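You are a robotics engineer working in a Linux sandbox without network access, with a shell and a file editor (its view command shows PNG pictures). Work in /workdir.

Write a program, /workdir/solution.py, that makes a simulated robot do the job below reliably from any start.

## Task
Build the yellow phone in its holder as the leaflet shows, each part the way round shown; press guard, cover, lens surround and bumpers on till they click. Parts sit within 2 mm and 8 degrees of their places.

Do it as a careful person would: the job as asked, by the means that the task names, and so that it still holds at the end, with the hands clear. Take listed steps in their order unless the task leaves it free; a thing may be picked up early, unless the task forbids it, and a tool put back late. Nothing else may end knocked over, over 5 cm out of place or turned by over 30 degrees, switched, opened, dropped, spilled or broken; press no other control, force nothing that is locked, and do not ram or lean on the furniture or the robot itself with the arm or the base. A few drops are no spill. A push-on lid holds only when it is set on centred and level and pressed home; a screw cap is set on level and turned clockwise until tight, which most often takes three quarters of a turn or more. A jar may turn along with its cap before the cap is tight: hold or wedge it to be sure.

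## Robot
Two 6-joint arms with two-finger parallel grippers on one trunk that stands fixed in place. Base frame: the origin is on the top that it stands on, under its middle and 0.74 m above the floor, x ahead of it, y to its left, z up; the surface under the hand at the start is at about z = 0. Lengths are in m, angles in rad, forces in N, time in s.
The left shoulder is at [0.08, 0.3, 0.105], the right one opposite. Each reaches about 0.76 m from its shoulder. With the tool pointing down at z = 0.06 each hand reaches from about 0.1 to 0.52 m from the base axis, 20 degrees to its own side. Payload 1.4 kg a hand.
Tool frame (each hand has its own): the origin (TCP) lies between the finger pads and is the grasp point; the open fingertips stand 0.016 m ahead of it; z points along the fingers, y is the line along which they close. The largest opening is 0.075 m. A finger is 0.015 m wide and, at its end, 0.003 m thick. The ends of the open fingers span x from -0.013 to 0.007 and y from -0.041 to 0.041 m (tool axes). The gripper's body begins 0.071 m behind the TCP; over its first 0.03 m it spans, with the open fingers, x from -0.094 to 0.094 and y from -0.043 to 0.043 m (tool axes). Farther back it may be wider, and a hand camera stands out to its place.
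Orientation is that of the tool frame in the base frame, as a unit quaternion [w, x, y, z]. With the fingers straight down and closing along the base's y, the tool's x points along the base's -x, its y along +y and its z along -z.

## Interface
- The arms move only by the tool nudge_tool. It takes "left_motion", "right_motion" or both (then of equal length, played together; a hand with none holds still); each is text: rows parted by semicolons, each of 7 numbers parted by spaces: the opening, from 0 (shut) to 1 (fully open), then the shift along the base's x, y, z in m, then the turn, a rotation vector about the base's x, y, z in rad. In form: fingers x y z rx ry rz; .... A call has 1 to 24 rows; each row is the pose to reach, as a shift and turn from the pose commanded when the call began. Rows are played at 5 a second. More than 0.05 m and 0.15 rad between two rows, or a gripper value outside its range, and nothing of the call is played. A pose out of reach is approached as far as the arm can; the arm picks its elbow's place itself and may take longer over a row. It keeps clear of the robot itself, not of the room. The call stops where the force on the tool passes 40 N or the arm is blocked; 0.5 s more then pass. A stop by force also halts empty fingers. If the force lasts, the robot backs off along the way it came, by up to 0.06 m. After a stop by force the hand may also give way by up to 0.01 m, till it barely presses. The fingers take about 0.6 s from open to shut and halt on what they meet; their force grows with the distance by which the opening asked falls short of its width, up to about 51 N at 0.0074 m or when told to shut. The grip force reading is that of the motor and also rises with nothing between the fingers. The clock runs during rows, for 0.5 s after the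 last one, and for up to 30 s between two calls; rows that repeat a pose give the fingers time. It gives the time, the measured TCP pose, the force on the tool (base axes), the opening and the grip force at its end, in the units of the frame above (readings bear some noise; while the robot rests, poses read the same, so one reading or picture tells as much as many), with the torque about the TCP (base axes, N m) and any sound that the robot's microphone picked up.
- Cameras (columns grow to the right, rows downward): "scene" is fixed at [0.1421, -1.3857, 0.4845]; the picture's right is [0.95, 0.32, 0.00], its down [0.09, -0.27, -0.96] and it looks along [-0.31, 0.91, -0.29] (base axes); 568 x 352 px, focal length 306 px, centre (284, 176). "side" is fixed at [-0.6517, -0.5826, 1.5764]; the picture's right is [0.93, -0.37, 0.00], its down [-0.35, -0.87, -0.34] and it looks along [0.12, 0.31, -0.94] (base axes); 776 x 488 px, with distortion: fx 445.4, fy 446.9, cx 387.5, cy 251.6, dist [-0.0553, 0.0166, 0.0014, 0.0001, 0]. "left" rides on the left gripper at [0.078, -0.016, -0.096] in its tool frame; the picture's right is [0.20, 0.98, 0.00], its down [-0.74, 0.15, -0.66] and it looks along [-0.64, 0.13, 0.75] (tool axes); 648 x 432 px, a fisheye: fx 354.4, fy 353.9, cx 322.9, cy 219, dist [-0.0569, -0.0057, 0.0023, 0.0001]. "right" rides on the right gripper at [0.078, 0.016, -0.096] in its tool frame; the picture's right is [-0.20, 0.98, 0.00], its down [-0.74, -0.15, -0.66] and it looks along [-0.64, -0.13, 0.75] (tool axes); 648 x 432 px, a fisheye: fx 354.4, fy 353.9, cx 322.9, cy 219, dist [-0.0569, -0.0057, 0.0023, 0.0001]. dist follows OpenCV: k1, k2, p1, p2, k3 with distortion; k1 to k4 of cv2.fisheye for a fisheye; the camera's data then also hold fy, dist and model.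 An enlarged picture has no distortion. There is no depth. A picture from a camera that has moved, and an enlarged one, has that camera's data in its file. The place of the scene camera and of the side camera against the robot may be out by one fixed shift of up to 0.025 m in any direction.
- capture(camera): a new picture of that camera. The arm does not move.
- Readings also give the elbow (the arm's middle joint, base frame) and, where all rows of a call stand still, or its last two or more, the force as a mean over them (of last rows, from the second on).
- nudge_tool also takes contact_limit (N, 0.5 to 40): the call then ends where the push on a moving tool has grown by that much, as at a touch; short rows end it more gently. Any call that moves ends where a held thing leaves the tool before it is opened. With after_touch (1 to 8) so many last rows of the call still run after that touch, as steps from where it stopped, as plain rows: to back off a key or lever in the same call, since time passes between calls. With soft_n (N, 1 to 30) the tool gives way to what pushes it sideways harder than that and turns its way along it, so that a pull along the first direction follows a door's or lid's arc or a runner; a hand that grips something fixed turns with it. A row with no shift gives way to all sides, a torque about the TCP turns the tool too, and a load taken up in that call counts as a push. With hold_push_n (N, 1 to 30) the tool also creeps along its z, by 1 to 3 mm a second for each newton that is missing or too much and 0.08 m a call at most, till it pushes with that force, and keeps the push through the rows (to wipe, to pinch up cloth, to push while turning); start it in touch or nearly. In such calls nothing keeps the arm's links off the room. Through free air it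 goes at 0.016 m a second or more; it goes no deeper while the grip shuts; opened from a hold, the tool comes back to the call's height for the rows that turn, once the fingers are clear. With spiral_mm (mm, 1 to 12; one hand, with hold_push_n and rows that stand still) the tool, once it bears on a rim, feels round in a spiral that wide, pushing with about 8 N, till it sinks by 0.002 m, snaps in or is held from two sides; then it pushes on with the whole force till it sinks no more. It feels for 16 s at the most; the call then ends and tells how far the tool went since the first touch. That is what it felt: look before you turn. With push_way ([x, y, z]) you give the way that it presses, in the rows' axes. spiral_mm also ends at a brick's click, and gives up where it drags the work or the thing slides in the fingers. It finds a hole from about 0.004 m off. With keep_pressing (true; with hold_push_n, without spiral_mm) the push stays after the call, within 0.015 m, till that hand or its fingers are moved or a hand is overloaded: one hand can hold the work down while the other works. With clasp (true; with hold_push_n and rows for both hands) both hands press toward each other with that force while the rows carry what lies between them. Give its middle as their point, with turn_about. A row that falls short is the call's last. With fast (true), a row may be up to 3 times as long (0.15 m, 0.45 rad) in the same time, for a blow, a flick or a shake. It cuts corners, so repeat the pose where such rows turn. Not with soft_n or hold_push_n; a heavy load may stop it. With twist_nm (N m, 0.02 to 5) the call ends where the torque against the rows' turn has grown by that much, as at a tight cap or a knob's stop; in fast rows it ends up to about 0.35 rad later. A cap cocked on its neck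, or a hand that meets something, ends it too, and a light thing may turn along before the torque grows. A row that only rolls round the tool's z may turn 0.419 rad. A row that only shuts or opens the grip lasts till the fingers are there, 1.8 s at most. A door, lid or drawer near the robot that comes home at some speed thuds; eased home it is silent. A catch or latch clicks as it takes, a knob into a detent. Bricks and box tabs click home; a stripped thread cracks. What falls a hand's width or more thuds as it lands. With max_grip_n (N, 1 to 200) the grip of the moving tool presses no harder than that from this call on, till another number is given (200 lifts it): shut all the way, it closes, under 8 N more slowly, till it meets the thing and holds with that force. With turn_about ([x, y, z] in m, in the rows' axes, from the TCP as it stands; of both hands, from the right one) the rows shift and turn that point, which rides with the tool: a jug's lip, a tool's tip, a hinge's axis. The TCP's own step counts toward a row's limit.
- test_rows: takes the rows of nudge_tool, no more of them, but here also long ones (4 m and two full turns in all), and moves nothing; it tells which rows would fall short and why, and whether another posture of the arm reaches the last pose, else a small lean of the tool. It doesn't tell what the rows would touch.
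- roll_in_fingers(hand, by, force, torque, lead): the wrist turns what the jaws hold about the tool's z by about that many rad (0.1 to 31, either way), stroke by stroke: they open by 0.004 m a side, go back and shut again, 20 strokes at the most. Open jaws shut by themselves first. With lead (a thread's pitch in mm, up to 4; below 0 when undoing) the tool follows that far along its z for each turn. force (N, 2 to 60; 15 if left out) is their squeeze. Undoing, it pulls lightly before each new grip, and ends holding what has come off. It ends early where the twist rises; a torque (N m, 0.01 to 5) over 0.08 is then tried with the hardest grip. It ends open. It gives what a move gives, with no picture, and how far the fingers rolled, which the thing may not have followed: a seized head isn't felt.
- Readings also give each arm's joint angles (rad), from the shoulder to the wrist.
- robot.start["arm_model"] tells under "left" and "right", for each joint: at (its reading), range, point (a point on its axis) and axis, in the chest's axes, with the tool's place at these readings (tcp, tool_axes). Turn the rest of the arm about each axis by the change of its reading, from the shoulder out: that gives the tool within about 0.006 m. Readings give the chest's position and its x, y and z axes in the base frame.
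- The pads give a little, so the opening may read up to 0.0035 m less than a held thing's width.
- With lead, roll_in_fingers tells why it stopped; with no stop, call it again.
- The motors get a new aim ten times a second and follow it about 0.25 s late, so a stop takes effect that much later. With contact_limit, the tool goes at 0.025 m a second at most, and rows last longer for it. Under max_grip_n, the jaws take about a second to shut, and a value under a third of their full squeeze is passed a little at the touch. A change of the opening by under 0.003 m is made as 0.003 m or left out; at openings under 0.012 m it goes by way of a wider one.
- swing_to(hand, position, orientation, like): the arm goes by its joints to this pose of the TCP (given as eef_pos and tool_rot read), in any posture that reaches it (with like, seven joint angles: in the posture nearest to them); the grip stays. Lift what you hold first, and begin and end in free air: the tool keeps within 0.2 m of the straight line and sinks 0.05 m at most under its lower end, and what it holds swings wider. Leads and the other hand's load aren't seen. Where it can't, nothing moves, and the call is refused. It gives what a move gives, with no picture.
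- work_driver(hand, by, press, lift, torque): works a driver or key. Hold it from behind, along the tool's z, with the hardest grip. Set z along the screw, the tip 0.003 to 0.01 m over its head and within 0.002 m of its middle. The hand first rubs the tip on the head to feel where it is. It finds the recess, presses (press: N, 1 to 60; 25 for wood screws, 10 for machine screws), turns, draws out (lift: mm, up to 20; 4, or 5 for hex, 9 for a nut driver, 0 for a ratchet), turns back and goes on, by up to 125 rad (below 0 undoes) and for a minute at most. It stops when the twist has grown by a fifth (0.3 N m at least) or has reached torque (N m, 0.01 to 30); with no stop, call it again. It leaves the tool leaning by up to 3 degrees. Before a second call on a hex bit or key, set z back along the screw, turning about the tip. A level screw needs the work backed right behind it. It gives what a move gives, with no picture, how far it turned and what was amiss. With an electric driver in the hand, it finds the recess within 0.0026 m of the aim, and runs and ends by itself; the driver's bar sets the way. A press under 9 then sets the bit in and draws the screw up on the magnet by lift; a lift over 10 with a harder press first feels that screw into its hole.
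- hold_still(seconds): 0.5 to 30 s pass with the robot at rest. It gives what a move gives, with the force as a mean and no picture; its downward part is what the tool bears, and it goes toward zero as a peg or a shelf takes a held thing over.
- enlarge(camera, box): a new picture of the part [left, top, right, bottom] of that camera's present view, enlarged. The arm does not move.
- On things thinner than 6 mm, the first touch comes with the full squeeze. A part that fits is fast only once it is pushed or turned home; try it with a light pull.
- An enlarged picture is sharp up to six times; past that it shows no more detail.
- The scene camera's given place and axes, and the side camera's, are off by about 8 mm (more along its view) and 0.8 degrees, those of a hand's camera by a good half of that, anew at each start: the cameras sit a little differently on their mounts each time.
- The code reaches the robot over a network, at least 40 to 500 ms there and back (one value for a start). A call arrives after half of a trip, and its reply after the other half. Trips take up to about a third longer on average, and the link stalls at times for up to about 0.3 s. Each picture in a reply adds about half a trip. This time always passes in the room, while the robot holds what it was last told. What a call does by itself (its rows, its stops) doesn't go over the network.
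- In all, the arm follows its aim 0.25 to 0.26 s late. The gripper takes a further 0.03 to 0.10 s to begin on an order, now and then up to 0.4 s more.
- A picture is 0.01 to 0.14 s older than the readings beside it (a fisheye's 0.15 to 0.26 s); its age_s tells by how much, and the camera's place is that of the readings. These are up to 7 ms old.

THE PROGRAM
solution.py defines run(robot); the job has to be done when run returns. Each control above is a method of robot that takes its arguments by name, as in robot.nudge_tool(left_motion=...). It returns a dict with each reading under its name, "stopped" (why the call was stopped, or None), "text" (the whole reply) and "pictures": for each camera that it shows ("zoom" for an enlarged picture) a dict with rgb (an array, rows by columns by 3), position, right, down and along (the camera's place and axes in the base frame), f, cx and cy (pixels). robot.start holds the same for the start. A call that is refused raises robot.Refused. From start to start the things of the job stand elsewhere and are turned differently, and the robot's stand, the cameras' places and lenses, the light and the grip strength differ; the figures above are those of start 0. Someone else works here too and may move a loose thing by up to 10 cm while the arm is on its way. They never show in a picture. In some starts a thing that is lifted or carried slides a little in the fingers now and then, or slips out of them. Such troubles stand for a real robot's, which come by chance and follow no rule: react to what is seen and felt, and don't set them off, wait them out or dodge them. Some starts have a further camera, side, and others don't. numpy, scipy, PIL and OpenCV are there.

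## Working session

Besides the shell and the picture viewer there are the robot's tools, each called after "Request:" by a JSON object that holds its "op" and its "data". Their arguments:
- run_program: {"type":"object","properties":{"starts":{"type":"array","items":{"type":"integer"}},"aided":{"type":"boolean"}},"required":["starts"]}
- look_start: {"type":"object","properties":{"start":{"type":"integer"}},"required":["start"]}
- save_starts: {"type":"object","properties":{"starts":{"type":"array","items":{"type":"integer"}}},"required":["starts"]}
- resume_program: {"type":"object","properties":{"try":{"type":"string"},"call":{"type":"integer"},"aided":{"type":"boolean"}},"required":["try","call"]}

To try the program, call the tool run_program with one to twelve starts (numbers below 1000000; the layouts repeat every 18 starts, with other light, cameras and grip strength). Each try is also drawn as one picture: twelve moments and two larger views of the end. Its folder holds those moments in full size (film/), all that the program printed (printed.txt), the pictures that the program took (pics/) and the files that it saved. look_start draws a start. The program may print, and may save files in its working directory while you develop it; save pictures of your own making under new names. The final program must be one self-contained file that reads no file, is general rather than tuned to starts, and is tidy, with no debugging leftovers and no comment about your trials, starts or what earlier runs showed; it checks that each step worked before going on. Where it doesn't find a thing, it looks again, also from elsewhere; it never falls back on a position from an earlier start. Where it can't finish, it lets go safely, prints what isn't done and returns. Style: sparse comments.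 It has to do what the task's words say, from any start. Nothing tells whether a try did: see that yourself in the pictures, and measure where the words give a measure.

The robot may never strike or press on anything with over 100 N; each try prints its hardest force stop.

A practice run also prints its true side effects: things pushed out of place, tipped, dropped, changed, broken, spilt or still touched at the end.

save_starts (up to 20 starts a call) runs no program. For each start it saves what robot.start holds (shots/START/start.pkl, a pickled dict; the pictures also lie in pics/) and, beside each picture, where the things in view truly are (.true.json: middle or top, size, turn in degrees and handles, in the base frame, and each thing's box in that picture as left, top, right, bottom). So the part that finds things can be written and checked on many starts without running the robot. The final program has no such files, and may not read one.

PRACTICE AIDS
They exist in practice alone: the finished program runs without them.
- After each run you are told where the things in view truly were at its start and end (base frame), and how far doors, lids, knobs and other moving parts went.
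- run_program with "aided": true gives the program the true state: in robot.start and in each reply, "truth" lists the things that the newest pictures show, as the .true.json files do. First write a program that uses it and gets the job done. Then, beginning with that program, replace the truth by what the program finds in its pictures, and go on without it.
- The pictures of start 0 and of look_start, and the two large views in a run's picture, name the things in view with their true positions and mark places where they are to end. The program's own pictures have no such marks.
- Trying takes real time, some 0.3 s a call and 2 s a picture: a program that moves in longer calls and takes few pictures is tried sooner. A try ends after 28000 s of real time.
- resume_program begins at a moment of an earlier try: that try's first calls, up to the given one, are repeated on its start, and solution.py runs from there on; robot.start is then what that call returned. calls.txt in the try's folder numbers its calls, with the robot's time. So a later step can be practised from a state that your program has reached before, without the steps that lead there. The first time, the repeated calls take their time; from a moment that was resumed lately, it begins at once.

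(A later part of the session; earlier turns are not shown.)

View /workdir/runs/002_start1/pics/000_left.png

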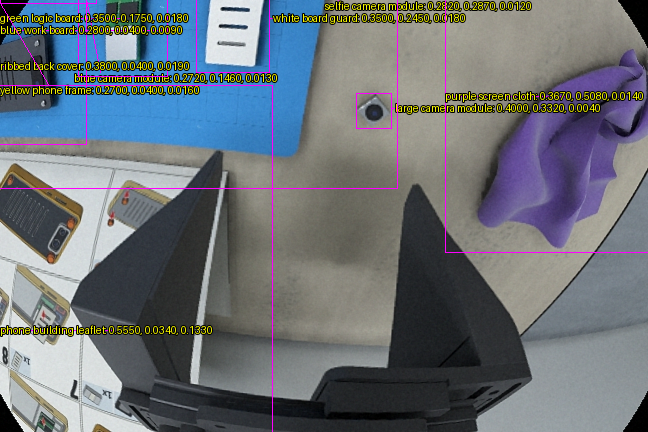

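```bash
cd /workdir; sed -n 120,330p truth_all.txt | grep -v cloth | cut -c1-110
```

```text
  black loudspeaker        [0.411, -0.102, 0.013] [0.021, 0.017, 0.007] 129.0 0 [0.009, 0.016]
  green logic board        [0.45, 0.225, 0.018] [0.025, 0.055, 0.003] -90.0 0 [0.016, 0.019]
  green port board         [0.365, -0.08, 0.018] [0.021, 0.016, 0.004] -90.0 0 [0.016, 0.02]
  large camera module      [0.457, 0.186, 0.013] [0.015, 0.015, 0.008] 172.0 0 [0.009, 0.017]
  orange corner bumper     [0.311, -0.113, 0.012] [0.01, 0.01, 0.006] -95.0 0 [0.009, 0.015]
  orange corner bumper     [0.312, -0.24, 0.003] [0.01, 0.01, 0.006] -75.0 0 [0.0, 0.006]
  orange corner bumper     [0.327, -0.071, 0.012] [0.01, 0.01, 0.006] 14.0 0 [0.009, 0.015]
  orange-banded battery    [0.465, -0.05, 0.013] [0.06, 0.055, 0.008] -90.0 0 [0.009, 0.017]
  red earpiece             [0.23, 0.171, 0.012] [0.015, 0.01, 0.006] 143.0 0 [0.009, 0.015]
  ribbed back cover        [0.48, 0.09, 0.019] [0.134, 0.059, 0.006] -90.0 0 [0.016, 0.022]
  selfie camera module     [0.434, 0.091, 0.012] [0.01, 0.01, 0.006] -7.0 0 [0.009, 0.015]
  silver lens surround     [0.465, -0.125, 0.018] [0.019, 0.034, 0.004] -90.0 0 [0.016, 0.02]
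  vibration motor          [0.291, 0.072, 0.012] [0.016, 0.009, 0.006] -98.0 0 [0.009, 0.015]
  white board guard        [0.45, 0.295, 0.018] [0.028, 0.055, 0.004] -90.0 0 [0.016, 0.02]
  yellow phone frame       [0.37, 0.09, 0.016] [0.14, 0.066, 0.014] -90.0 0 [0.009, 0.024]
=== start 8 ['scene', 'right', 'left', 'side'] [0.396, 0.2966, 0.1163] [0.3973, -0.2975, 0.1235] [-0.0002, -0.
  black loudspeaker        [0.315, -0.025, 0.013] [0.021, 0.017, 0.007] -90.0 0 [0.009, 0.016]
  blue camera module       [0.506, 0.265, 0.004] [0.012, 0.012, 0.008] -30.0 0 [0.0, 0.008]
  blue work board          [0.33, 0.09, 0.009] [0.5, 0.32, 0.018] -90.0 0 [0.0, 0.018]
  green logic board        [0.4, 0.225, 0.018] [0.025, 0.055, 0.003] -90.0 0 [0.016, 0.019]
  green port board         [0.315, -0.08, 0.018] [0.021, 0.016, 0.004] -90.0 0 [0.016, 0.02]
  large camera module      [0.5, 0.223, 0.004] [0.015, 0.015, 0.008] -166.0 0 [0.0, 0.008]
  orange-banded battery    [0.375, -0.034, 0.013] [0.06, 0.055, 0.008] 10.0 0 [0.009, 0.017]
  phone building leaflet   [0.625, 0.09, 0.133] [0.42, 0.193, 0.265] -90.0 0 [0.0, 0.265]
  ribbed back cover        [0.43, 0.09, 0.019] [0.134, 0.059, 0.006] -90.0 0 [0.016, 0.022]
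  selfie camera module     [0.425, 0.324, 0.012] [0.01, 0.01, 0.006] -121.0 0 [0.009, 0.015]
  silver lens surround     [0.415, -0.125, 0.018] [0.019, 0.034, 0.004] -90.0 0 [0.016, 0.02]
  white board guard        [0.4, 0.295, 0.018] [0.028, 0.055, 0.004] -90.0 0 [0.016, 0.02]
  yellow phone frame       [0.32, 0.09, 0.016] [0.14, 0.066, 0.014] -90.0 0 [0.009, 0.024]
=== start 9 ['scene', 'right', 'left', 'side'] [0.3951, 0.2969, 0.1139] [0.398, -0.2971, 0.1206] [0.0002, 0.00
  black loudspeaker        [0.356, -0.163, 0.013] [0.021, 0.017, 0.007] 37.0 0 [0.009, 0.016]
  blue camera module       [0.38, 0.234, 0.004] [0.012, 0.012, 0.008] -143.0 0 [0.0, 0.008]
  blue work board          [0.38, -0.06, 0.009] [0.5, 0.32, 0.018] -90.0 0 [0.0, 0.018]
  green logic board        [0.45, 0.075, 0.018] [0.025, 0.055, 0.003] -90.0 0 [0.016, 0.019]
  green port board         [0.365, -0.23, 0.018] [0.021, 0.016, 0.004] -90.0 0 [0.016, 0.02]
  large camera module      [0.391, 0.186, 0.013] [0.015, 0.015, 0.008] -47.0 0 [0.009, 0.017]
  orange corner bumper     [0.263, -0.304, 0.012] [0.01, 0.01, 0.006] -22.0 0 [0.009, 0.015]
  orange corner bumper     [0.27, -0.349, 0.003] [0.01, 0.01, 0.006] 11.0 0 [0.0, 0.006]
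  orange-banded battery    [0.489, -0.201, 0.013] [0.06, 0.055, 0.008] -131.0 0 [0.009, 0.017]
  red earpiece             [0.282, 0.119, 0.012] [0.015, 0.01, 0.006] -119.0 0 [0.009, 0.015]
  ribbed back cover        [0.48, -0.06, 0.019] [0.134, 0.059, 0.006] -90.0 0 [0.016, 0.022]
  silver lens surround     [0.465, -0.275, 0.018] [0.019, 0.034, 0.004] -90.0 0 [0.016, 0.02]
  white board guard        [0.45, 0.145, 0.018] [0.028, 0.055, 0.004] -90.0 0 [0.016, 0.02]
  yellow phone frame       [0.37, -0.06, 0.016] [0.14, 0.066, 0.014] -90.0 0 [0.009, 0.024]
=== start 10 ['scene', 'right', 'left', 'side'] [0.3987, 0.2967, 0.1123] [0.3979, -0.2972, 0.1192] [-0.0001, 0
  black loudspeaker        [0.434, -0.261, 0.013] [0.021, 0.017, 0.007] -75.0 0 [0.009, 0.016]
  blue camera module       [0.433, -0.064, 0.013] [0.012, 0.012, 0.008] 161.0 0 [0.009, 0.017]
  blue work board          [0.28, -0.06, 0.009] [0.5, 0.32, 0.018] -90.0 0 [0.0, 0.018]
  green logic board        [0.35, 0.075, 0.018] [0.025, 0.055, 0.003] -90.0 0 [0.016, 0.019]
  green port board         [0.265, -0.23, 0.018] [0.021, 0.016, 0.004] -90.0 0 [0.016, 0.02]
  grey work board          [0.32, -0.325, -0.156] [0.56, 0.32, 0.018] -90.0 0 [-0.165, -0.147]
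  large camera module      [0.279, 0.188, 0.013] [0.015, 0.015, 0.008] -92.0 0 [0.009, 0.017]
  orange-banded battery    [0.425, -0.182, 0.013] [0.06, 0.055, 0.008] -101.0 0 [0.009, 0.017]
  phone building leaflet   [0.575, -0.06, 0.133] [0.42, 0.193, 0.265] -90.0 0 [0.0, 0.265]
  ribbed back cover        [0.38, -0.06, 0.019] [0.134, 0.059, 0.006] -90.0 0 [0.016, 0.022]
  selfie camera module     [0.392, 0.094, 0.012] [0.01, 0.01, 0.006] 5.0 0 [0.009, 0.015]
  silver lens surround     [0.365, -0.275, 0.018] [0.019, 0.034, 0.004] -90.0 0 [0.016, 0.02]
  white board guard        [0.35, 0.145, 0.018] [0.028, 0.055, 0.004] -90.0 0 [0.016, 0.02]
  yellow phone frame       [0.27, -0.06, 0.016] [0.14, 0.066, 0.014] -90.0 0 [0.009, 0.024]
=== start 11 ['scene', 'right', 'left', 'side'] [0.3965, 0.2972, 0.1158] [0.3961, -0.2967, 0.123] [-0.0, -0.00
  black loudspeaker        [0.418, -0.197, 0.013] [0.021, 0.017, 0.007] -43.0 0 [0.009, 0.016]
  blue camera module       [0.556, -0.053, 0.004] [0.012, 0.012, 0.008] 133.0 0 [0.0, 0.008]
  green logic board        [0.45, 0.125, 0.018] [0.025, 0.055, 0.003] -90.0 0 [0.016, 0.019]
  green port board         [0.365, -0.18, 0.018] [0.021, 0.016, 0.004] -90.0 0 [0.016, 0.02]
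  large camera module      [0.539, 0.048, 0.013] [0.015, 0.015, 0.008] -12.0 0 [0.009, 0.017]
  orange corner bumper     [0.25, -0.147, 0.012] [0.01, 0.01, 0.006] -20.0 0 [0.009, 0.015]
  orange corner bumper     [0.267, -0.285, 0.003] [0.01, 0.01, 0.006] 130.0 0 [0.0, 0.006]
  orange corner bumper     [0.319, -0.234, 0.012] [0.01, 0.01, 0.006] 68.0 0 [0.009, 0.015]
  orange-banded battery    [0.51, -0.127, 0.013] [0.06, 0.055, 0.008] -109.0 0 [0.009, 0.017]
  red earpiece             [0.328, -0.119, 0.012] [0.015, 0.01, 0.006] -56.0 0 [0.009, 0.015]
  ribbed back cover        [0.48, -0.01, 0.019] [0.134, 0.059, 0.006] -90.0 0 [0.016, 0.022]
  selfie camera module     [0.412, 0.156, 0.012] [0.01, 0.01, 0.006] -41.0 0 [0.009, 0.015]
  silver lens surround     [0.465, -0.225, 0.018] [0.019, 0.034, 0.004] -90.0 0 [0.016, 0.02]
  vibration motor          [0.282, -0.108, 0.012] [0.016, 0.009, 0.006] -8.0 0 [0.009, 0.015]
  white board guard        [0.45, 0.195, 0.018] [0.028, 0.055, 0.004] -90.0 0 [0.016, 0.02]
=== start 12 ['scene', 'right', 'left', 'side'] [0.3984, 0.2967, 0.114] [0.3974, -0.2968, 0.1212] [-0.0, -0.0,
  black loudspeaker        [0.439, -0.111, 0.013] [0.021, 0.017, 0.007] 33.0 0 [0.009, 0.016]
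  blue camera module       [0.539, 0.167, 0.013] [0.012, 0.012, 0.008] -46.0 0 [0.009, 0.017]
  green logic board        [0.45, 0.175, 0.018] [0.025, 0.055, 0.003] -90.0 0 [0.016, 0.019]
  green port board         [0.365, -0.13, 0.018] [0.021, 0.016, 0.004] -90.0 0 [0.016, 0.02]
  large camera module      [0.427, 0.011, 0.013] [0.015, 0.015, 0.008] -23.0 0 [0.009, 0.017]
  orange corner bumper     [0.269, 0.225, 0.012] [0.01, 0.01, 0.006] -16.0 0 [0.009, 0.015]
  orange corner bumper     [0.275, -0.238, 0.005] [0.01, 0.01, 0.006] -5.0 90 [-0.002, 0.012]
  orange-banded battery    [0.517, -0.112, 0.013] [0.06, 0.055, 0.008] 78.0 0 [0.009, 0.017]
  ribbed back cover        [0.48, 0.04, 0.019] [0.134, 0.059, 0.006] -90.0 0 [0.016, 0.022]
  selfie camera module     [0.405, 0.148, 0.012] [0.01, 0.01, 0.006] 37.0 0 [0.009, 0.015]
  silver lens surround     [0.465, -0.175, 0.018] [0.019, 0.034, 0.004] -90.0 0 [0.016, 0.02]
  vibration motor          [0.259, 0.174, 0.012] [0.016, 0.009, 0.006] 176.0 0 [0.009, 0.015]
  white board guard        [0.45, 0.245, 0.018] [0.028, 0.055, 0.004] -90.0 0 [0.016, 0.02]
  yellow phone frame       [0.37, 0.04, 0.016] [0.14, 0.066, 0.014] -90.0 0 [0.009, 0.024]
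=== start 13 ['scene', 'right', 'left', 'side'] [0.3975, 0.2971, 0.114] [0.3976, -0.297, 0.1205] [0.0001, -0.0
  black loudspeaker        [0.404, -0.178, 0.013] [0.021, 0.017, 0.007] -65.0 0 [0.009, 0.016]
  blue camera module       [0.434, 0.253, 0.004] [0.012, 0.012, 0.008] -37.0 0 [0.0, 0.008]
  green logic board        [0.45, 0.125, 0.018] [0.025, 0.055, 0.003] -90.0 0 [0.016, 0.019]
  green port board         [0.365, -0.18, 0.018] [0.021, 0.016, 0.004] -90.0 0 [0.016, 0.02]
  large camera module      [0.533, 0.196, 0.013] [0.015, 0.015, 0.008] 60.0 0 [0.009, 0.017]
  orange corner bumper     [0.271, -0.248, 0.012] [0.01, 0.01, 0.006] 92.0 0 [0.009, 0.015]
  orange corner bumper     [0.275, -0.123, 0.012] [0.01, 0.01, 0.006] -176.0 0 [0.009, 0.015]
  orange corner bumper     [0.318, -0.205, 0.012] [0.01, 0.01, 0.006] -32.0 0 [0.009, 0.015]
  orange-banded battery    [0.465, -0.15, 0.013] [0.06, 0.055, 0.008] -90.0 0 [0.009, 0.017]
  ribbed back cover        [0.48, -0.01, 0.019] [0.134, 0.059, 0.006] -90.0 0 [0.016, 0.022]
  selfie camera module     [0.443, 0.043, 0.012] [0.01, 0.01, 0.006] 94.0 0 [0.009, 0.015]
  silver lens surround     [0.465, -0.225, 0.018] [0.019, 0.034, 0.004] -90.0 0 [0.016, 0.02]
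  vibration motor          [0.285, -0.079, 0.012] [0.016, 0.009, 0.006] 41.0 0 [0.009, 0.015]
  white board guard        [0.45, 0.195, 0.018] [0.028, 0.055, 0.004] -90.0 0 [0.016, 0.02]
=== start 14 ['scene', 'right', 'left', 'side'] [0.3971, 0.2972, 0.1144] [0.3976, -0.2975, 0.1215] [0.0001, -0
  black loudspeaker        [0.5, -0.158, 0.008] [0.021, 0.017, 0.007] -160.0 28 [0.0, 0.017]
  blue camera module       [0.467, 0.218, 0.013] [0.012, 0.012, 0.008] -49.0 0 [0.009, 0.017]
  green logic board        [0.4, 0.125, 0.018] [0.025, 0.055, 0.003] -90.0 0 [0.016, 0.019]
  green port board         [0.315, -0.18, 0.018] [0.021, 0.016, 0.004] -90.0 0 [0.016, 0.02]
  grey work board          [0.37, -0.275, -0.156] [0.56, 0.32, 0.018] -90.0 0 [-0.165, -0.147]
  large camera module      [0.398, 0.255, 0.004] [0.015, 0.015, 0.008] 67.0 0 [0.0, 0.008]
  orange corner bumper     [0.248, -0.281, 0.003] [0.01, 0.01, 0.006] 94.0 0 [0.0, 0.006]
  orange corner bumper     [0.268, 0.099, 0.012] [0.01, 0.01, 0.006] -47.0 0 [0.009, 0.015]
  orange corner bumper     [0.269, -0.315, 0.003] [0.01, 0.01, 0.006] -25.0 0 [0.0, 0.006]
  orange-banded battery    [0.415, -0.15, 0.013] [0.06, 0.055, 0.008] -90.0 0 [0.009, 0.017]
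  ribbed back cover        [0.43, -0.01, 0.019] [0.134, 0.059, 0.006] -90.0 0 [0.016, 0.022]
  selfie camera module     [0.481, 0.011, 0.012] [0.01, 0.01, 0.006] 93.0 0 [0.009, 0.015]
  silver lens surround     [0.415, -0.225, 0.018] [0.019, 0.034, 0.004] -90.0 0 [0.016, 0.02]
  white board guard        [0.4, 0.195, 0.018] [0.028, 0.055, 0.004] -90.0 0 [0.016, 0.02]
=== start 15 ['scene', 'right', 'left', 'side'] [0.3971, 0.2967, 0.113] [0.3976, -0.2975, 0.1196] [-0.0001, 0.
  black loudspeaker        [0.436, -0.078, 0.013] [0.021, 0.017, 0.007] -162.0 0 [0.009, 0.016]
  blue camera module       [0.378, 0.345, 0.006] [0.012, 0.012, 0.008] -7.0 90 [0.0, 0.012]
  green logic board        [0.45, 0.225, 0.018] [0.025, 0.055, 0.003] -90.0 0 [0.016, 0.019]
  green port board         [0.365, -0.08, 0.018] [0.021, 0.016, 0.004] -90.0 0 [0.016, 0.02]
  large camera module      [0.512, 0.241, 0.013] [0.015, 0.015, 0.008] 150.0 0 [0.009, 0.017]
  orange corner bumper     [0.224, -0.203, 0.003] [0.01, 0.01, 0.006] -145.0 0 [0.0, 0.006]
  orange corner bumper     [0.293, 0.102, 0.012] [0.01, 0.01, 0.006] -60.0 0 [0.009, 0.015]
  orange corner bumper     [0.321, -0.19, 0.003] [0.01, 0.01, 0.006] 115.0 0 [0.0, 0.006]
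  orange corner bumper     [0.321, -0.036, 0.012] [0.01, 0.01, 0.006] -117.0 0 [0.009, 0.015]
  orange-banded battery    [0.522, -0.054, 0.013] [0.06, 0.055, 0.008] -167.0 0 [0.009, 0.017]
  ribbed back cover        [0.48, 0.09, 0.019] [0.134, 0.059, 0.006] -90.0 0 [0.016, 0.022]
  selfie camera module     [0.501, 0.321, 0.012] [0.01, 0.01, 0.006] 63.0 0 [0.009, 0.015]
  silver lens surround     [0.465, -0.125, 0.018] [0.019, 0.034, 0.004] -90.0 0 [0.016, 0.02]
  white board guard        [0.45, 0.295, 0.018] [0.028, 0.055, 0.004] -90.0 0 [0.016, 0.02]
  yellow phone frame       [0.37, 0.09, 0.016] [0.14, 0.066, 0.014] -90.0 0 [0.009, 0.024]
=== start 16 ['scene', 'right', 'left', 'side'] [0.3967, 0.2968, 0.114] [0.3979, -0.2976, 0.1207] [-0.0, -0.00
  black loudspeaker        [0.414, -0.301, 0.013] [0.021, 0.017, 0.007] 48.0 0 [0.009, 0.016]
  blue camera module       [0.562, -0.109, 0.004] [0.012, 0.012, 0.008] 168.0 180 [0.0, 0.008]
  blue work board          [0.38, -0.11, 0.009] [0.5, 0.32, 0.018] -90.0 0 [0.0, 0.018]
  green logic board        [0.45, 0.025, 0.018] [0.025, 0.055, 0.003] -90.0 0 [0.016, 0.019]
  green port board         [0.365, -0.28, 0.018] [0.021, 0.016, 0.004] -90.0 0 [0.016, 0.02]
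  large camera module      [0.544, -0.142, 0.01] [0.015, 0.015, 0.008] -59.0 54 [-0.001, 0.021]
  orange corner bumper     [0.235, -0.261, 0.012] [0.01, 0.01, 0.006] -32.0 0 [0.009, 0.015]
  orange corner bumper     [0.261, -0.234, 0.012] [0.01, 0.01, 0.006] -132.0 0 [0.009, 0.015]
  orange-banded battery    [0.496, -0.272, 0.013] [0.06, 0.055, 0.008] 180.0 0 [0.009, 0.017]
  ribbed back cover        [0.48, -0.11, 0.019] [0.134, 0.059, 0.006] -90.0 0 [0.016, 0.022]
  selfie camera module     [0.514, 0.109, 0.012] [0.01, 0.01, 0.006] 18.0 0 [0.009, 0.015]
  silver lens surround     [0.465, -0.325, 0.018] [0.019, 0.034, 0.004] -90.0 0 [0.016, 0.02]
  vibration motor          [0.296, -0.212, 0.012] [0.016, 0.009, 0.006] -147.0 0 [0.009, 0.015]
  white board guard        [0.45, 0.095, 0.018] [0.028, 0.055, 0.004] -90.0 0 [0.016, 0.02]
  yellow phone frame       [0.37, -0.11, 0.016] [0.14, 0.066, 0.014] -90.0 0 [0.009, 0.024]
=== start 17 ['scene', 'right', 'left', 'side'] [0.397, 0.2973, 0.114] [0.3974, -0.297, 0.1213] [-0.0001, -0.0
  black loudspeaker        [0.414, -0.091, 0.013] [0.021, 0.017, 0.007] 29.0 0 [0.009, 0.016]
  blue camera module       [0.454, 0.369, 0.004] [0.012, 0.012, 0.008] -12.0 0 [0.0, 0.008]
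  blue pressure bar        [0.355, -0.373, -0.151] [0.024, 0.094, 0.009] -90.0 0 [-0.156, -0.147]
  blue pressure bar        [0.485, -0.373, -0.151] [0.024, 0.094, 0.009] -90.0 0 [-0.156, -0.147]
  blue work board          [0.38, 0.09, 0.009] [0.5, 0.32, 0.018] -90.0 0 [0.0, 0.018]
  green logic board        [0.45, 0.225, 0.018] [0.025, 0.055, 0.003] -90.0 0 [0.016, 0.019]
  green port board         [0.365, -0.08, 0.018] [0.021, 0.016, 0.004] -90.0 0 [0.016, 0.02]
  orange corner bumper     [0.255, -0.175, 0.003] [0.01, 0.01, 0.006] -14.0 0 [0.0, 0.006]
  orange-banded battery    [0.504, -0.061, 0.013] [0.06, 0.055, 0.008] -95.0 0 [0.009, 0.017]
  ribbed back cover        [0.48, 0.09, 0.019] [0.134, 0.059, 0.006] -90.0 0 [0.016, 0.022]
  selfie camera module     [0.514, 0.32, 0.012] [0.01, 0.01, 0.006] -2.0 0 [0.009, 0.015]
  silver lens surround     [0.465, -0.125, 0.018] [0.019, 0.034, 0.004] -90.0 0 [0.016, 0.02]
  white board guard        [0.45, 0.295, 0.018] [0.028, 0.055, 0.004] -90.0 0 [0.016, 0.02]
  yellow phone frame       [0.37, 0.09, 0.016] [0.14, 0.066, 0.014] -90.0 0 [0.009, 0.024]
```

```bash
mkdir -p /workdir/dev && cd /workdir && cat > dev/base0.py <<'EOF'
import numpy as np, pickle, time
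from scipy.spatial.transform import Rotation as Rot
np.set_printoptions(precision=4, suppress=True, linewidth=200)
DOWN = np.diag([-1.0, 1.0, -1.0])
def rz(a): return Rot.from_rotvec([0,0,a]).as_matrix()
def ry(a): return Rot.from_rotvec([0,a,0]).as_matrix()
def rx(a): return Rot.from_rotvec([a,0,0]).as_matrix()
def qmat(q): return Rot.from_quat([q[1],q[2],q[3],q[0]]).as_matrix()
class Arm:
    def __init__(s, robot, side):
        s.r=robot; s.side=side; s.last=robot.start
        s.p=np.array(robot.start[side+'_eef_pos']); s.R=qmat(robot.start[side+'_tool_rot']); s.g=1.0
    def meas(s): return np.array(s.last[s.side+'_eef_pos']), qmat(s.last[s.side+'_tool_rot'])
    def go(s,p,R=None,g=None,step=0.04,hold=0,**kw):
        R=s.R if R is None else R; g=s.g if g is None else g
        d=np.array(p)-s.p; w=Rot.from_matrix(R@s.R.T).as_rotvec()
        n=int(max(1,np.ceil(np.linalg.norm(d)/step),np.ceil(np.linalg.norm(w)/0.14)))
        rows=[[g,*(d*k/n),*(w*k/n)] for k in range(1,n+1)]
        rows+= [rows[-1]]*hold
        txt=';'.join(' '.join('%.5f'%v for v in r) for r in rows)
        s.last=s.r.nudge_tool(**{s.side+'_motion':txt},**kw)
        s.p=np.array(p,float); s.R=R; s.g=g
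        mp,mR=s.meas()
        print(s.side,'t',s.last['clock'],'cmd',s.p,'err',(mp-s.p)*1000,np.degrees(Rot.from_matrix(mR@s.R.T).as_rotvec()),'F',s.last[s.side+'_ft_force'],'op',s.last[s.side+'_opening'],s.last['stopped'],list(s.last.get('pictures',{})))
        return s.last
EOF
cat > dev/e1.py <<'EOF'
def run(robot):
    print(dir(robot))
    import os; print(os.getcwd(), os.listdir('.'))
    L=Arm(robot,'left'); R=Arm(robot,'right')
    r=L.go([0.36,0.28,0.2],DOWN)
    print(r['text']); print({k:v for k,v in r.items() if k not in('text','pictures')})
    L.go([0.42,0.05,0.22],ry(-0.5)@DOWN)
    r=robot.capture(camera='left'); print(r['text']); print({k:v for k,v in r.items() if k not in('text','pictures')})
    for box in ([0,0,324,216],[324,0,648,216],[162,0,486,216]):
        r=robot.enlarge(camera='left',box=box); print(r['text']); print({k:(v if k!='rgb' else v.shape) for k,v in r['pictures']['zoom'].items()})
    L.go([0.42,0.05,0.22],ry(-0.9)@DOWN)
    robot.capture(camera='left')
    L.go([0.42,0.0,0.12],DOWN)
    robot.capture(camera='left')
    L.go([0.36,0.0,0.12],ry(0.3)@DOWN)
    robot.capture(camera='left')
    L.go([0.37,0.0,0.06],DOWN)
    robot.capture(camera='left')
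    r=robot.enlarge(camera='left',box=[162,0,486,216])
EOF
cat dev/base0.py dev/e1.py > solution.py
```

```text
(no output)
```

Request:
{"op": "run_program", "data": {"starts": [0], "aided": true}}

```text
start 0: the program ran to its end; ended at 9 s after 15 calls; force stops 0; side effects: none; picture: runs/003_start0/film.png
truly, at the start (base frame, m): large camera module middle [0.479, 0.233, 0.013], turned 152.0 degrees; blue camera module middle [0.427, 0.002, 0.013], turned 84.0 degrees; selfie camera module middle [0.53, 0.277, 0.003], turned -36.0 degrees; red earpiece middle [0.319, 0.161, 0.012], turned 174.0 degrees; vibration motor middle [0.291, 0.067, 0.012], turned -114.0 degrees; black loudspeaker middle [0.534, -0.156, 0.013], turned -79.0 degrees; green port board middle [0.365, -0.18, 0.018], turned -90.0 degrees; green logic board middle [0.45, 0.125, 0.018], turned -90.0 degrees; orange-banded battery middle [0.432, -0.13, 0.013], turned 103.0 degrees; white board guard middle [0.45, 0.195, 0.018], turned -90.0 degrees; ribbed back cover middle [0.48, -0.01, 0.019], turned -90.0 degrees; silver lens surround middle [0.465, -0.225, 0.018], turned -90.0 degrees; orange corner bumper middle [0.257, -0.075, 0.012], turned 71.0 degrees; orange corner bumper middle [0.245, -0.223, 0.012], turned 120.0 degrees; orange corner bumper middle [0.238, -0.299, 0.003], turned -180.0 degrees; yellow polishing cloth middle [0.458, -0.439, 0.016], its own corners [[0.453, -0.442, 0.001], [0.412, -0.531, 0.002], [0.473, -0.547, 0.009], [0.538, -0.322, 0.003]], 36% lying open
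truly, at the end (base frame, m): large camera module middle [0.479, 0.233, 0.013], turned 152.0 degrees; blue camera module middle [0.427, 0.002, 0.013], turned 84.0 degrees; selfie camera module middle [0.53, 0.277, 0.003], turned -36.0 degrees; black loudspeaker middle [0.534, -0.156, 0.013], turned -79.0 degrees; green port board middle [0.365, -0.18, 0.018], turned -90.0 degrees; green logic board middle [0.45, 0.125, 0.018], turned -90.0 degrees; orange-banded battery middle [0.432, -0.13, 0.013], turned 103.0 degrees; white board guard middle [0.45, 0.195, 0.018], turned -90.0 degrees; ribbed back cover middle [0.48, -0.01, 0.019], turned -90.0 degrees; silver lens surround middle [0.465, -0.225, 0.018], turned -90.0 degrees; orange corner bumper middle [0.257, -0.075, 0.012], turned 71.0 degrees; orange corner bumper middle [0.245, -0.223, 0.012], turned 120.0 degrees; orange corner bumper middle [0.238, -0.299, 0.003], turned -180.0 degrees; blue work board middle [0.38, -0.01, 0.009], turned -90.0 degrees; yellow phone frame middle [0.37, -0.01, 0.016], turned -90.0 degrees; yellow polishing cloth middle [0.458, -0.439, 0.016], its own corners [[0.453, -0.442, 0.001], [0.412, -0.531, 0.002], [0.473, -0.547, 0.009], [0.538, -0.322, 0.003]], 36% lying open
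ilt': 0, 'foot_top_z': [0.016, 0.022]}, {'name': 'silver lens surround', 'centre': [0.465, -0.225, 0.018], 'size': [0.019, 0.034, 0.004], 'yaw': -90.0, 'tilt': 0, 'foot_top_z': [0.016, 0.02]}, {'name': 'orange corner bumper', 'centre': [0.257, -0.075, 0.012], 'size': [0.01, 0.01, 0.006], 'yaw': 71.0, 'tilt': 0, 'foot_top_z': [0.009, 0.015]}, {'name': 'orange corner bumper', 'centre': [0.245, -0.223, 0.012], 'size': [0.01, 0.01, 0.006], 'yaw': 120.0, 'tilt': 0, 'foot_top_z': [0.009, 0.015]}, {'name': 'orange corner bumper', 'centre': [0.238, -0.299, 0.003], 'size': [0.01, 0.01, 0.006], 'yaw': -180.0, 'tilt': 0, 'foot_top_z': [0.0, 0.006]}, {'name': 'yellow polishing cloth', 'centre': [0.458, -0.439, 0.016], 'corners': [[0.382, -0.417, 0.04], [0.412, -0.531, 0.002], [0.554, -0.511, 0.008], [0.538, -0.322, 0.003]], 'top_z': 0.056, 'own_corners': [[0.453, -0.442, 0.001], [0.412, -0.531, 0.002], [0.473, -0.547, 0.009], [0.538, -0.322, 0.003]], 'lies_open': 0.36}, {'name': 'yellow phone frame', 'centre': [0.37, -0.01, 0.016], 'size': [0.14, 0.066, 0.014], 'yaw': -90.0, 'tilt': 0, 'foot_top_z': [0.009, 0.024]}]}
0.85 times; it has an f, cx and cy of its own
{'position': array([0.3151, 0.0429, 0.2281]), 'right': array([-0.1735,  0.9797, -0.0996]), 'down': array([0.3443, 0.1552, 0.926 ]), 'along': array([ 0.9228,  0.1264, -0.3641]), 'f': 301.7, 'cx': 646.8, 'cy': 646.8, 'age_s': 0.184, 'rgb': (648, 648, 3)}
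0.85 times; it has an f, cx and cy of its own
{'position': array([0.3153, 0.0431, 0.2282]), 'right': array([-0.174 ,  0.9796, -0.0999]), 'down': array([0.3441, 0.1555, 0.926 ]), 'along': array([ 0.9227,  0.1267, -0.3641]), 'f': 302.6, 'cx': -1.1, 'cy': 648.8, 'age_s': 0.184, 'rgb': (648, 648, 3)}
1.50 times; it has an f, cx and cy of its own
{'position': array([0.3153, 0.0431, 0.2282]), 'right': array([-0.1739,  0.9796, -0.1   ]), 'down': array([0.344 , 0.1556, 0.926 ]), 'along': array([ 0.9228,  0.1266, -0.364 ]), 'f': 529.9, 'cx': 321.1, 'cy': 545.8, 'age_s': 0.174, 'rgb': (648, 648, 3)}
left t 4.4 cmd [0.42 0.05 0.22] err [ 13.4   7.  -42.7] [0.     0.6395 0.    ] F [2.2, -1.6, 1.0] op 0.0751 None []
left t 6.2 cmd [0.42 0.   0.12] err [ 13.7  16.4 -21. ] [ 0.     -9.6415 -0.2296] F [-3.0, 2.8, -1.8] op 0.0751 None []
left t 7.1 cmd [0.36 0.   0.12] err [ 62.8  18.  -28.5] [  0.     -23.7264   0.    ] F [-2.1, 1.8, -1.5] op 0.0751 None []
left t 8.3 cmd [0.37 0.   0.06] err [ 64.3  17.9 -25.4] [ -0.2308 -23.5412  -0.1154] F [3.0, -1.8, 0.3] op 0.0751 None []
```

```bash
cd /workdir/runs/003_start0; ls -R . | head -60; cat calls.txt | cut -c1-250; cut -c1-600 printed.txt | head -70
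```

```text
.:
calls.txt
film
film.png
pics
printed.txt
solution.py

./film:
00_0s.png
01_0s.png
02_0s.png
03_6s.png
04_6s.png
05_6s.png
06_6s.png
07_6s.png
08_6s.png
09_9s.png
10_9s.png
11_9s.png

./pics:
000_left.json
000_left.png
000_right.json
000_right.png
000_scene.json
000_scene.png
000_side.json
000_side.png
003_left.json
003_left.png
004_zoom.json
004_zoom.png
005_zoom.json
005_zoom.png
006_zoom.json
006_zoom.png
008_left.json
008_left.png
011_left.json
011_left.png
013_left.json
013_left.png
015_left.json
015_left.png
016_zoom.json
016_zoom.png
1 1.0 s nudge_tool
2 2.8 s nudge_tool
3 2.8 s capture
4 2.9 s enlarge
5 3.0 s enlarge
6 3.1 s enlarge
7 4.4 s nudge_tool
8 4.4 s capture
9 6.2 s nudge_tool
10 6.3 s capture
11 7.1 s nudge_tool
12 7.1 s capture
13 8.3 s nudge_tool
14 8.4 s capture
15 8.5 s enlarge
['Refused', '__class__', '__delattr__', '__dict__', '__dir__', '__doc__', '__eq__', '__firstlineno__', '__format__', '__ge__', '__getattr__', '__getattribute__', '__getstate__', '__gt__', '__hash__', '__init__', '__init_subclass__', '__le__', '__lt__', '__module__', '__ne__', '__new__', '__reduce__', '__reduce_ex__', '__repr__', '__setattr__', '__sizeof__', '__static_attributes__', '__str__', '__subclasshook__', '__weakref__', '_answer', '_n', 'start']
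/workdir/runs/003_start0 ['.link', 'solution.py', 'printed.txt', 'pics']
left t 1.0 cmd [0.36 0.28 0.2 ] err [ 16.    9.8 -41.2] [-0.2292  0.4584 -0.2292] F [-0.7, 0.4, -0.1] op 0.0751 None []
clock: 1.0
left_eef_pos: [0.376, 0.2898, 0.1588]
left_tool_rot: [-0.004, 0.002, 1.0, -0.002]
left_ft_force: [-0.7, 0.4, -0.1]
left_torque: [-0.02, 0.0, -0.01]
left_opening: 0.0751
left_grasp_force: 0.1
left_joint angles: [0.028, 0.367, 0.0, 1.257, 1.527, 1.567, 0.024]
left_elbow: [0.174, 0.2969, 0.3518]
left hand out of reach, approached as far as the arm can: row 2 (row 2: joint 4 at its end (1 is at the shoulder); short by 0.012 m and 0.0 rad)
right_eef_pos: [0.3983, -0.2966, 0.1193]
right_tool_rot: [-0.014, -0.001, 1.0, 0.002]
right_ft_force: [1.2, 1.1, -0.5]
right_torque: [0.0, 0.0, -0.02]
right_opening: 0.0751
right_grasp_force: 0.0
right_joint angles: [0.007, 0.461, 0.0, 1.283, 1.426, 1.567, 0.005]
right_elbow: [0.197, -0.2991, 0.3411]
left joints allow a turn about the tool's z of: [2.094, -2.094]
chest position: [0.0, -0.0, 0.1053]
chest axes: [[1.0, 0.0, 0.0], [0.0, 1.0, 0.0], [0.0, 0.0, 1.0]]
{'stopped': None, 'clock': 1.0, 'left_eef_pos': [0.376, 0.2898, 0.1588], 'left_tool_rot': [-0.004, 0.002, 1.0, -0.002], 'left_ft_force': [-0.7, 0.4, -0.1], 'left_torque': [-0.02, 0.0, -0.01], 'left_opening': 0.0751, 'left_grasp_force': 0.1, 'left_joint angles': [0.028, 0.367, 0.0, 1.257, 1.527, 1.567, 0.024], 'left_elbow': [0.174, 0.2969, 0.3518], 'left hand out of reach, approached as far as the arm can': 'row 2 (row 2: joint 4 at its end (1 is at the shoulder); short by 0.012 m and 0.0 rad)', 'right_eef_pos': [0.3983, -0.2966, 0.1193], 'right_tool_rot': [-0.014, -0.001, 1.0, 0.002], 'right_f
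left t 2.8 cmd [0.42 0.05 0.22] err [ 10.6   7.9 -40.1] [-0.3048  0.631  -0.1961] F [-2.7, 2.4, -2.6] op 0.0751 None []
taken
{'stopped': None, 'taken': '', 'truth': [{'name': 'large camera module', 'centre': [0.479, 0.233, 0.013], 'size': [0.015, 0.015, 0.008], 'yaw': 152.0, 'tilt': 0, 'foot_top_z': [0.009, 0.017]}, {'name': 'blue camera module', 'centre': [0.427, 0.002, 0.013], 'size': [0.012, 0.012, 0.008], 'yaw': 84.0, 'tilt': 0, 'foot_top_z': [0.009, 0.017]}, {'name': 'selfie camera module', 'centre': [0.53, 0.277, 0.003], 'size': [0.01, 0.01, 0.006], 'yaw': -36.0, 'tilt': 0, 'foot_top_z': [0.0, 0.006]}, {'name': 'red earpiece', 'centre': [0.319, 0.161, 0.012], 'size': [0.015, 0.01, 0.006], 'yaw': 174.0, 'tilt':
0.85 times; it has an f, cx and cy of its own
{'position': array([0.3151, 0.0429, 0.2281]), 'right': array([-0.1735,  0.9797, -0.0996]), 'down': array([0.3443, 0.1552, 0.926 ]), 'along': array([ 0.9228,  0.1264, -0.3641]), 'f': 301.7, 'cx': 646.8, 'cy': 646.8, 'age_s': 0.184, 'rgb': (648, 648, 3)}
0.85 times; it has an f, cx and cy of its own
{'position': array([0.3153, 0.0431, 0.2282]), 'right': array([-0.174 ,  0.9796, -0.0999]), 'down': array([0.3441, 0.1555, 0.926 ]), 'along': array([ 0.9227,  0.1267, -0.3641]), 'f': 302.6, 'cx': -1.1, 'cy': 648.8, 'age_s': 0.184, 'rgb': (648, 648, 3)}
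1.50 times; it has an f, cx and cy of its own
{'position': array([0.3153, 0.0431, 0.2282]), 'right': array([-0.1739,  0.9796, -0.1   ]), 'down': array([0.344 , 0.1556, 0.926 ]), 'along': array([ 0.9228,  0.1266, -0.364 ]), 'f': 529.9, 'cx': 321.1, 'cy': 545.8, 'age_s': 0.174, 'rgb': (648, 648, 3)}
left t 4.4 cmd [0.42 0.05 0.22] err [ 13.4   7.  -42.7] [0.     0.6395 0.    ] F [2.2, -1.6, 1.0] op 0.0751 None []
left t 6.2 cmd [0.42 0.   0.12] err [ 13.7  16.4 -21. ] [ 0.     -9.6415 -0.2296] F [-3.0, 2.8, -1.8] op 0.0751 None []
left t 7.1 cmd [0.36 0.   0.12] err [ 62.8  18.  -28.5] [  0.     -23.7264   0.    ] F [-2.1, 1.8, -1.5] op 0.0751 None []
left t 8.3 cmd [0.37 0.   0.06] err [ 64.3  17.9 -25.4] [ -0.2308 -23.5412  -0.1154] F [3.0, -1.8, 0.3] op 0.0751 None []
```

View /workdir/runs/003_start0/film.png

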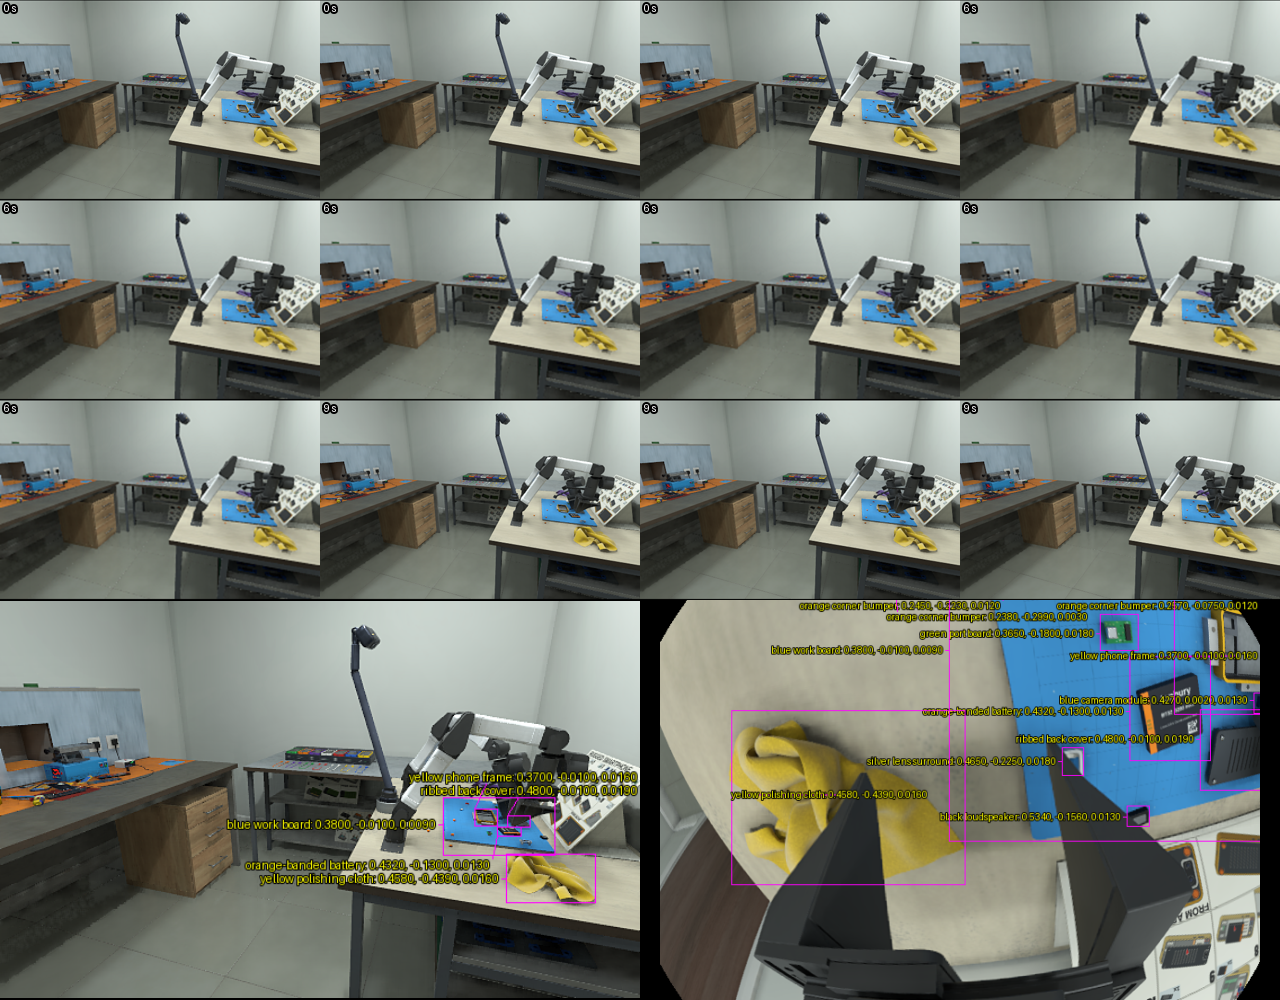

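```bash
cd /workdir/runs/003_start0/pics; python3 -c "
import cv2,numpy as np
a=[cv2.imread(f'{n:03d}_left.png')[::-1,::-1] for n in (3,8,11,15)]
cv2.imwrite('/workdir/pics/a.png',np.vstack([np.hstack(a[:2]),np.hstack(a[2:])]))
"
```

```text
(no output)
```

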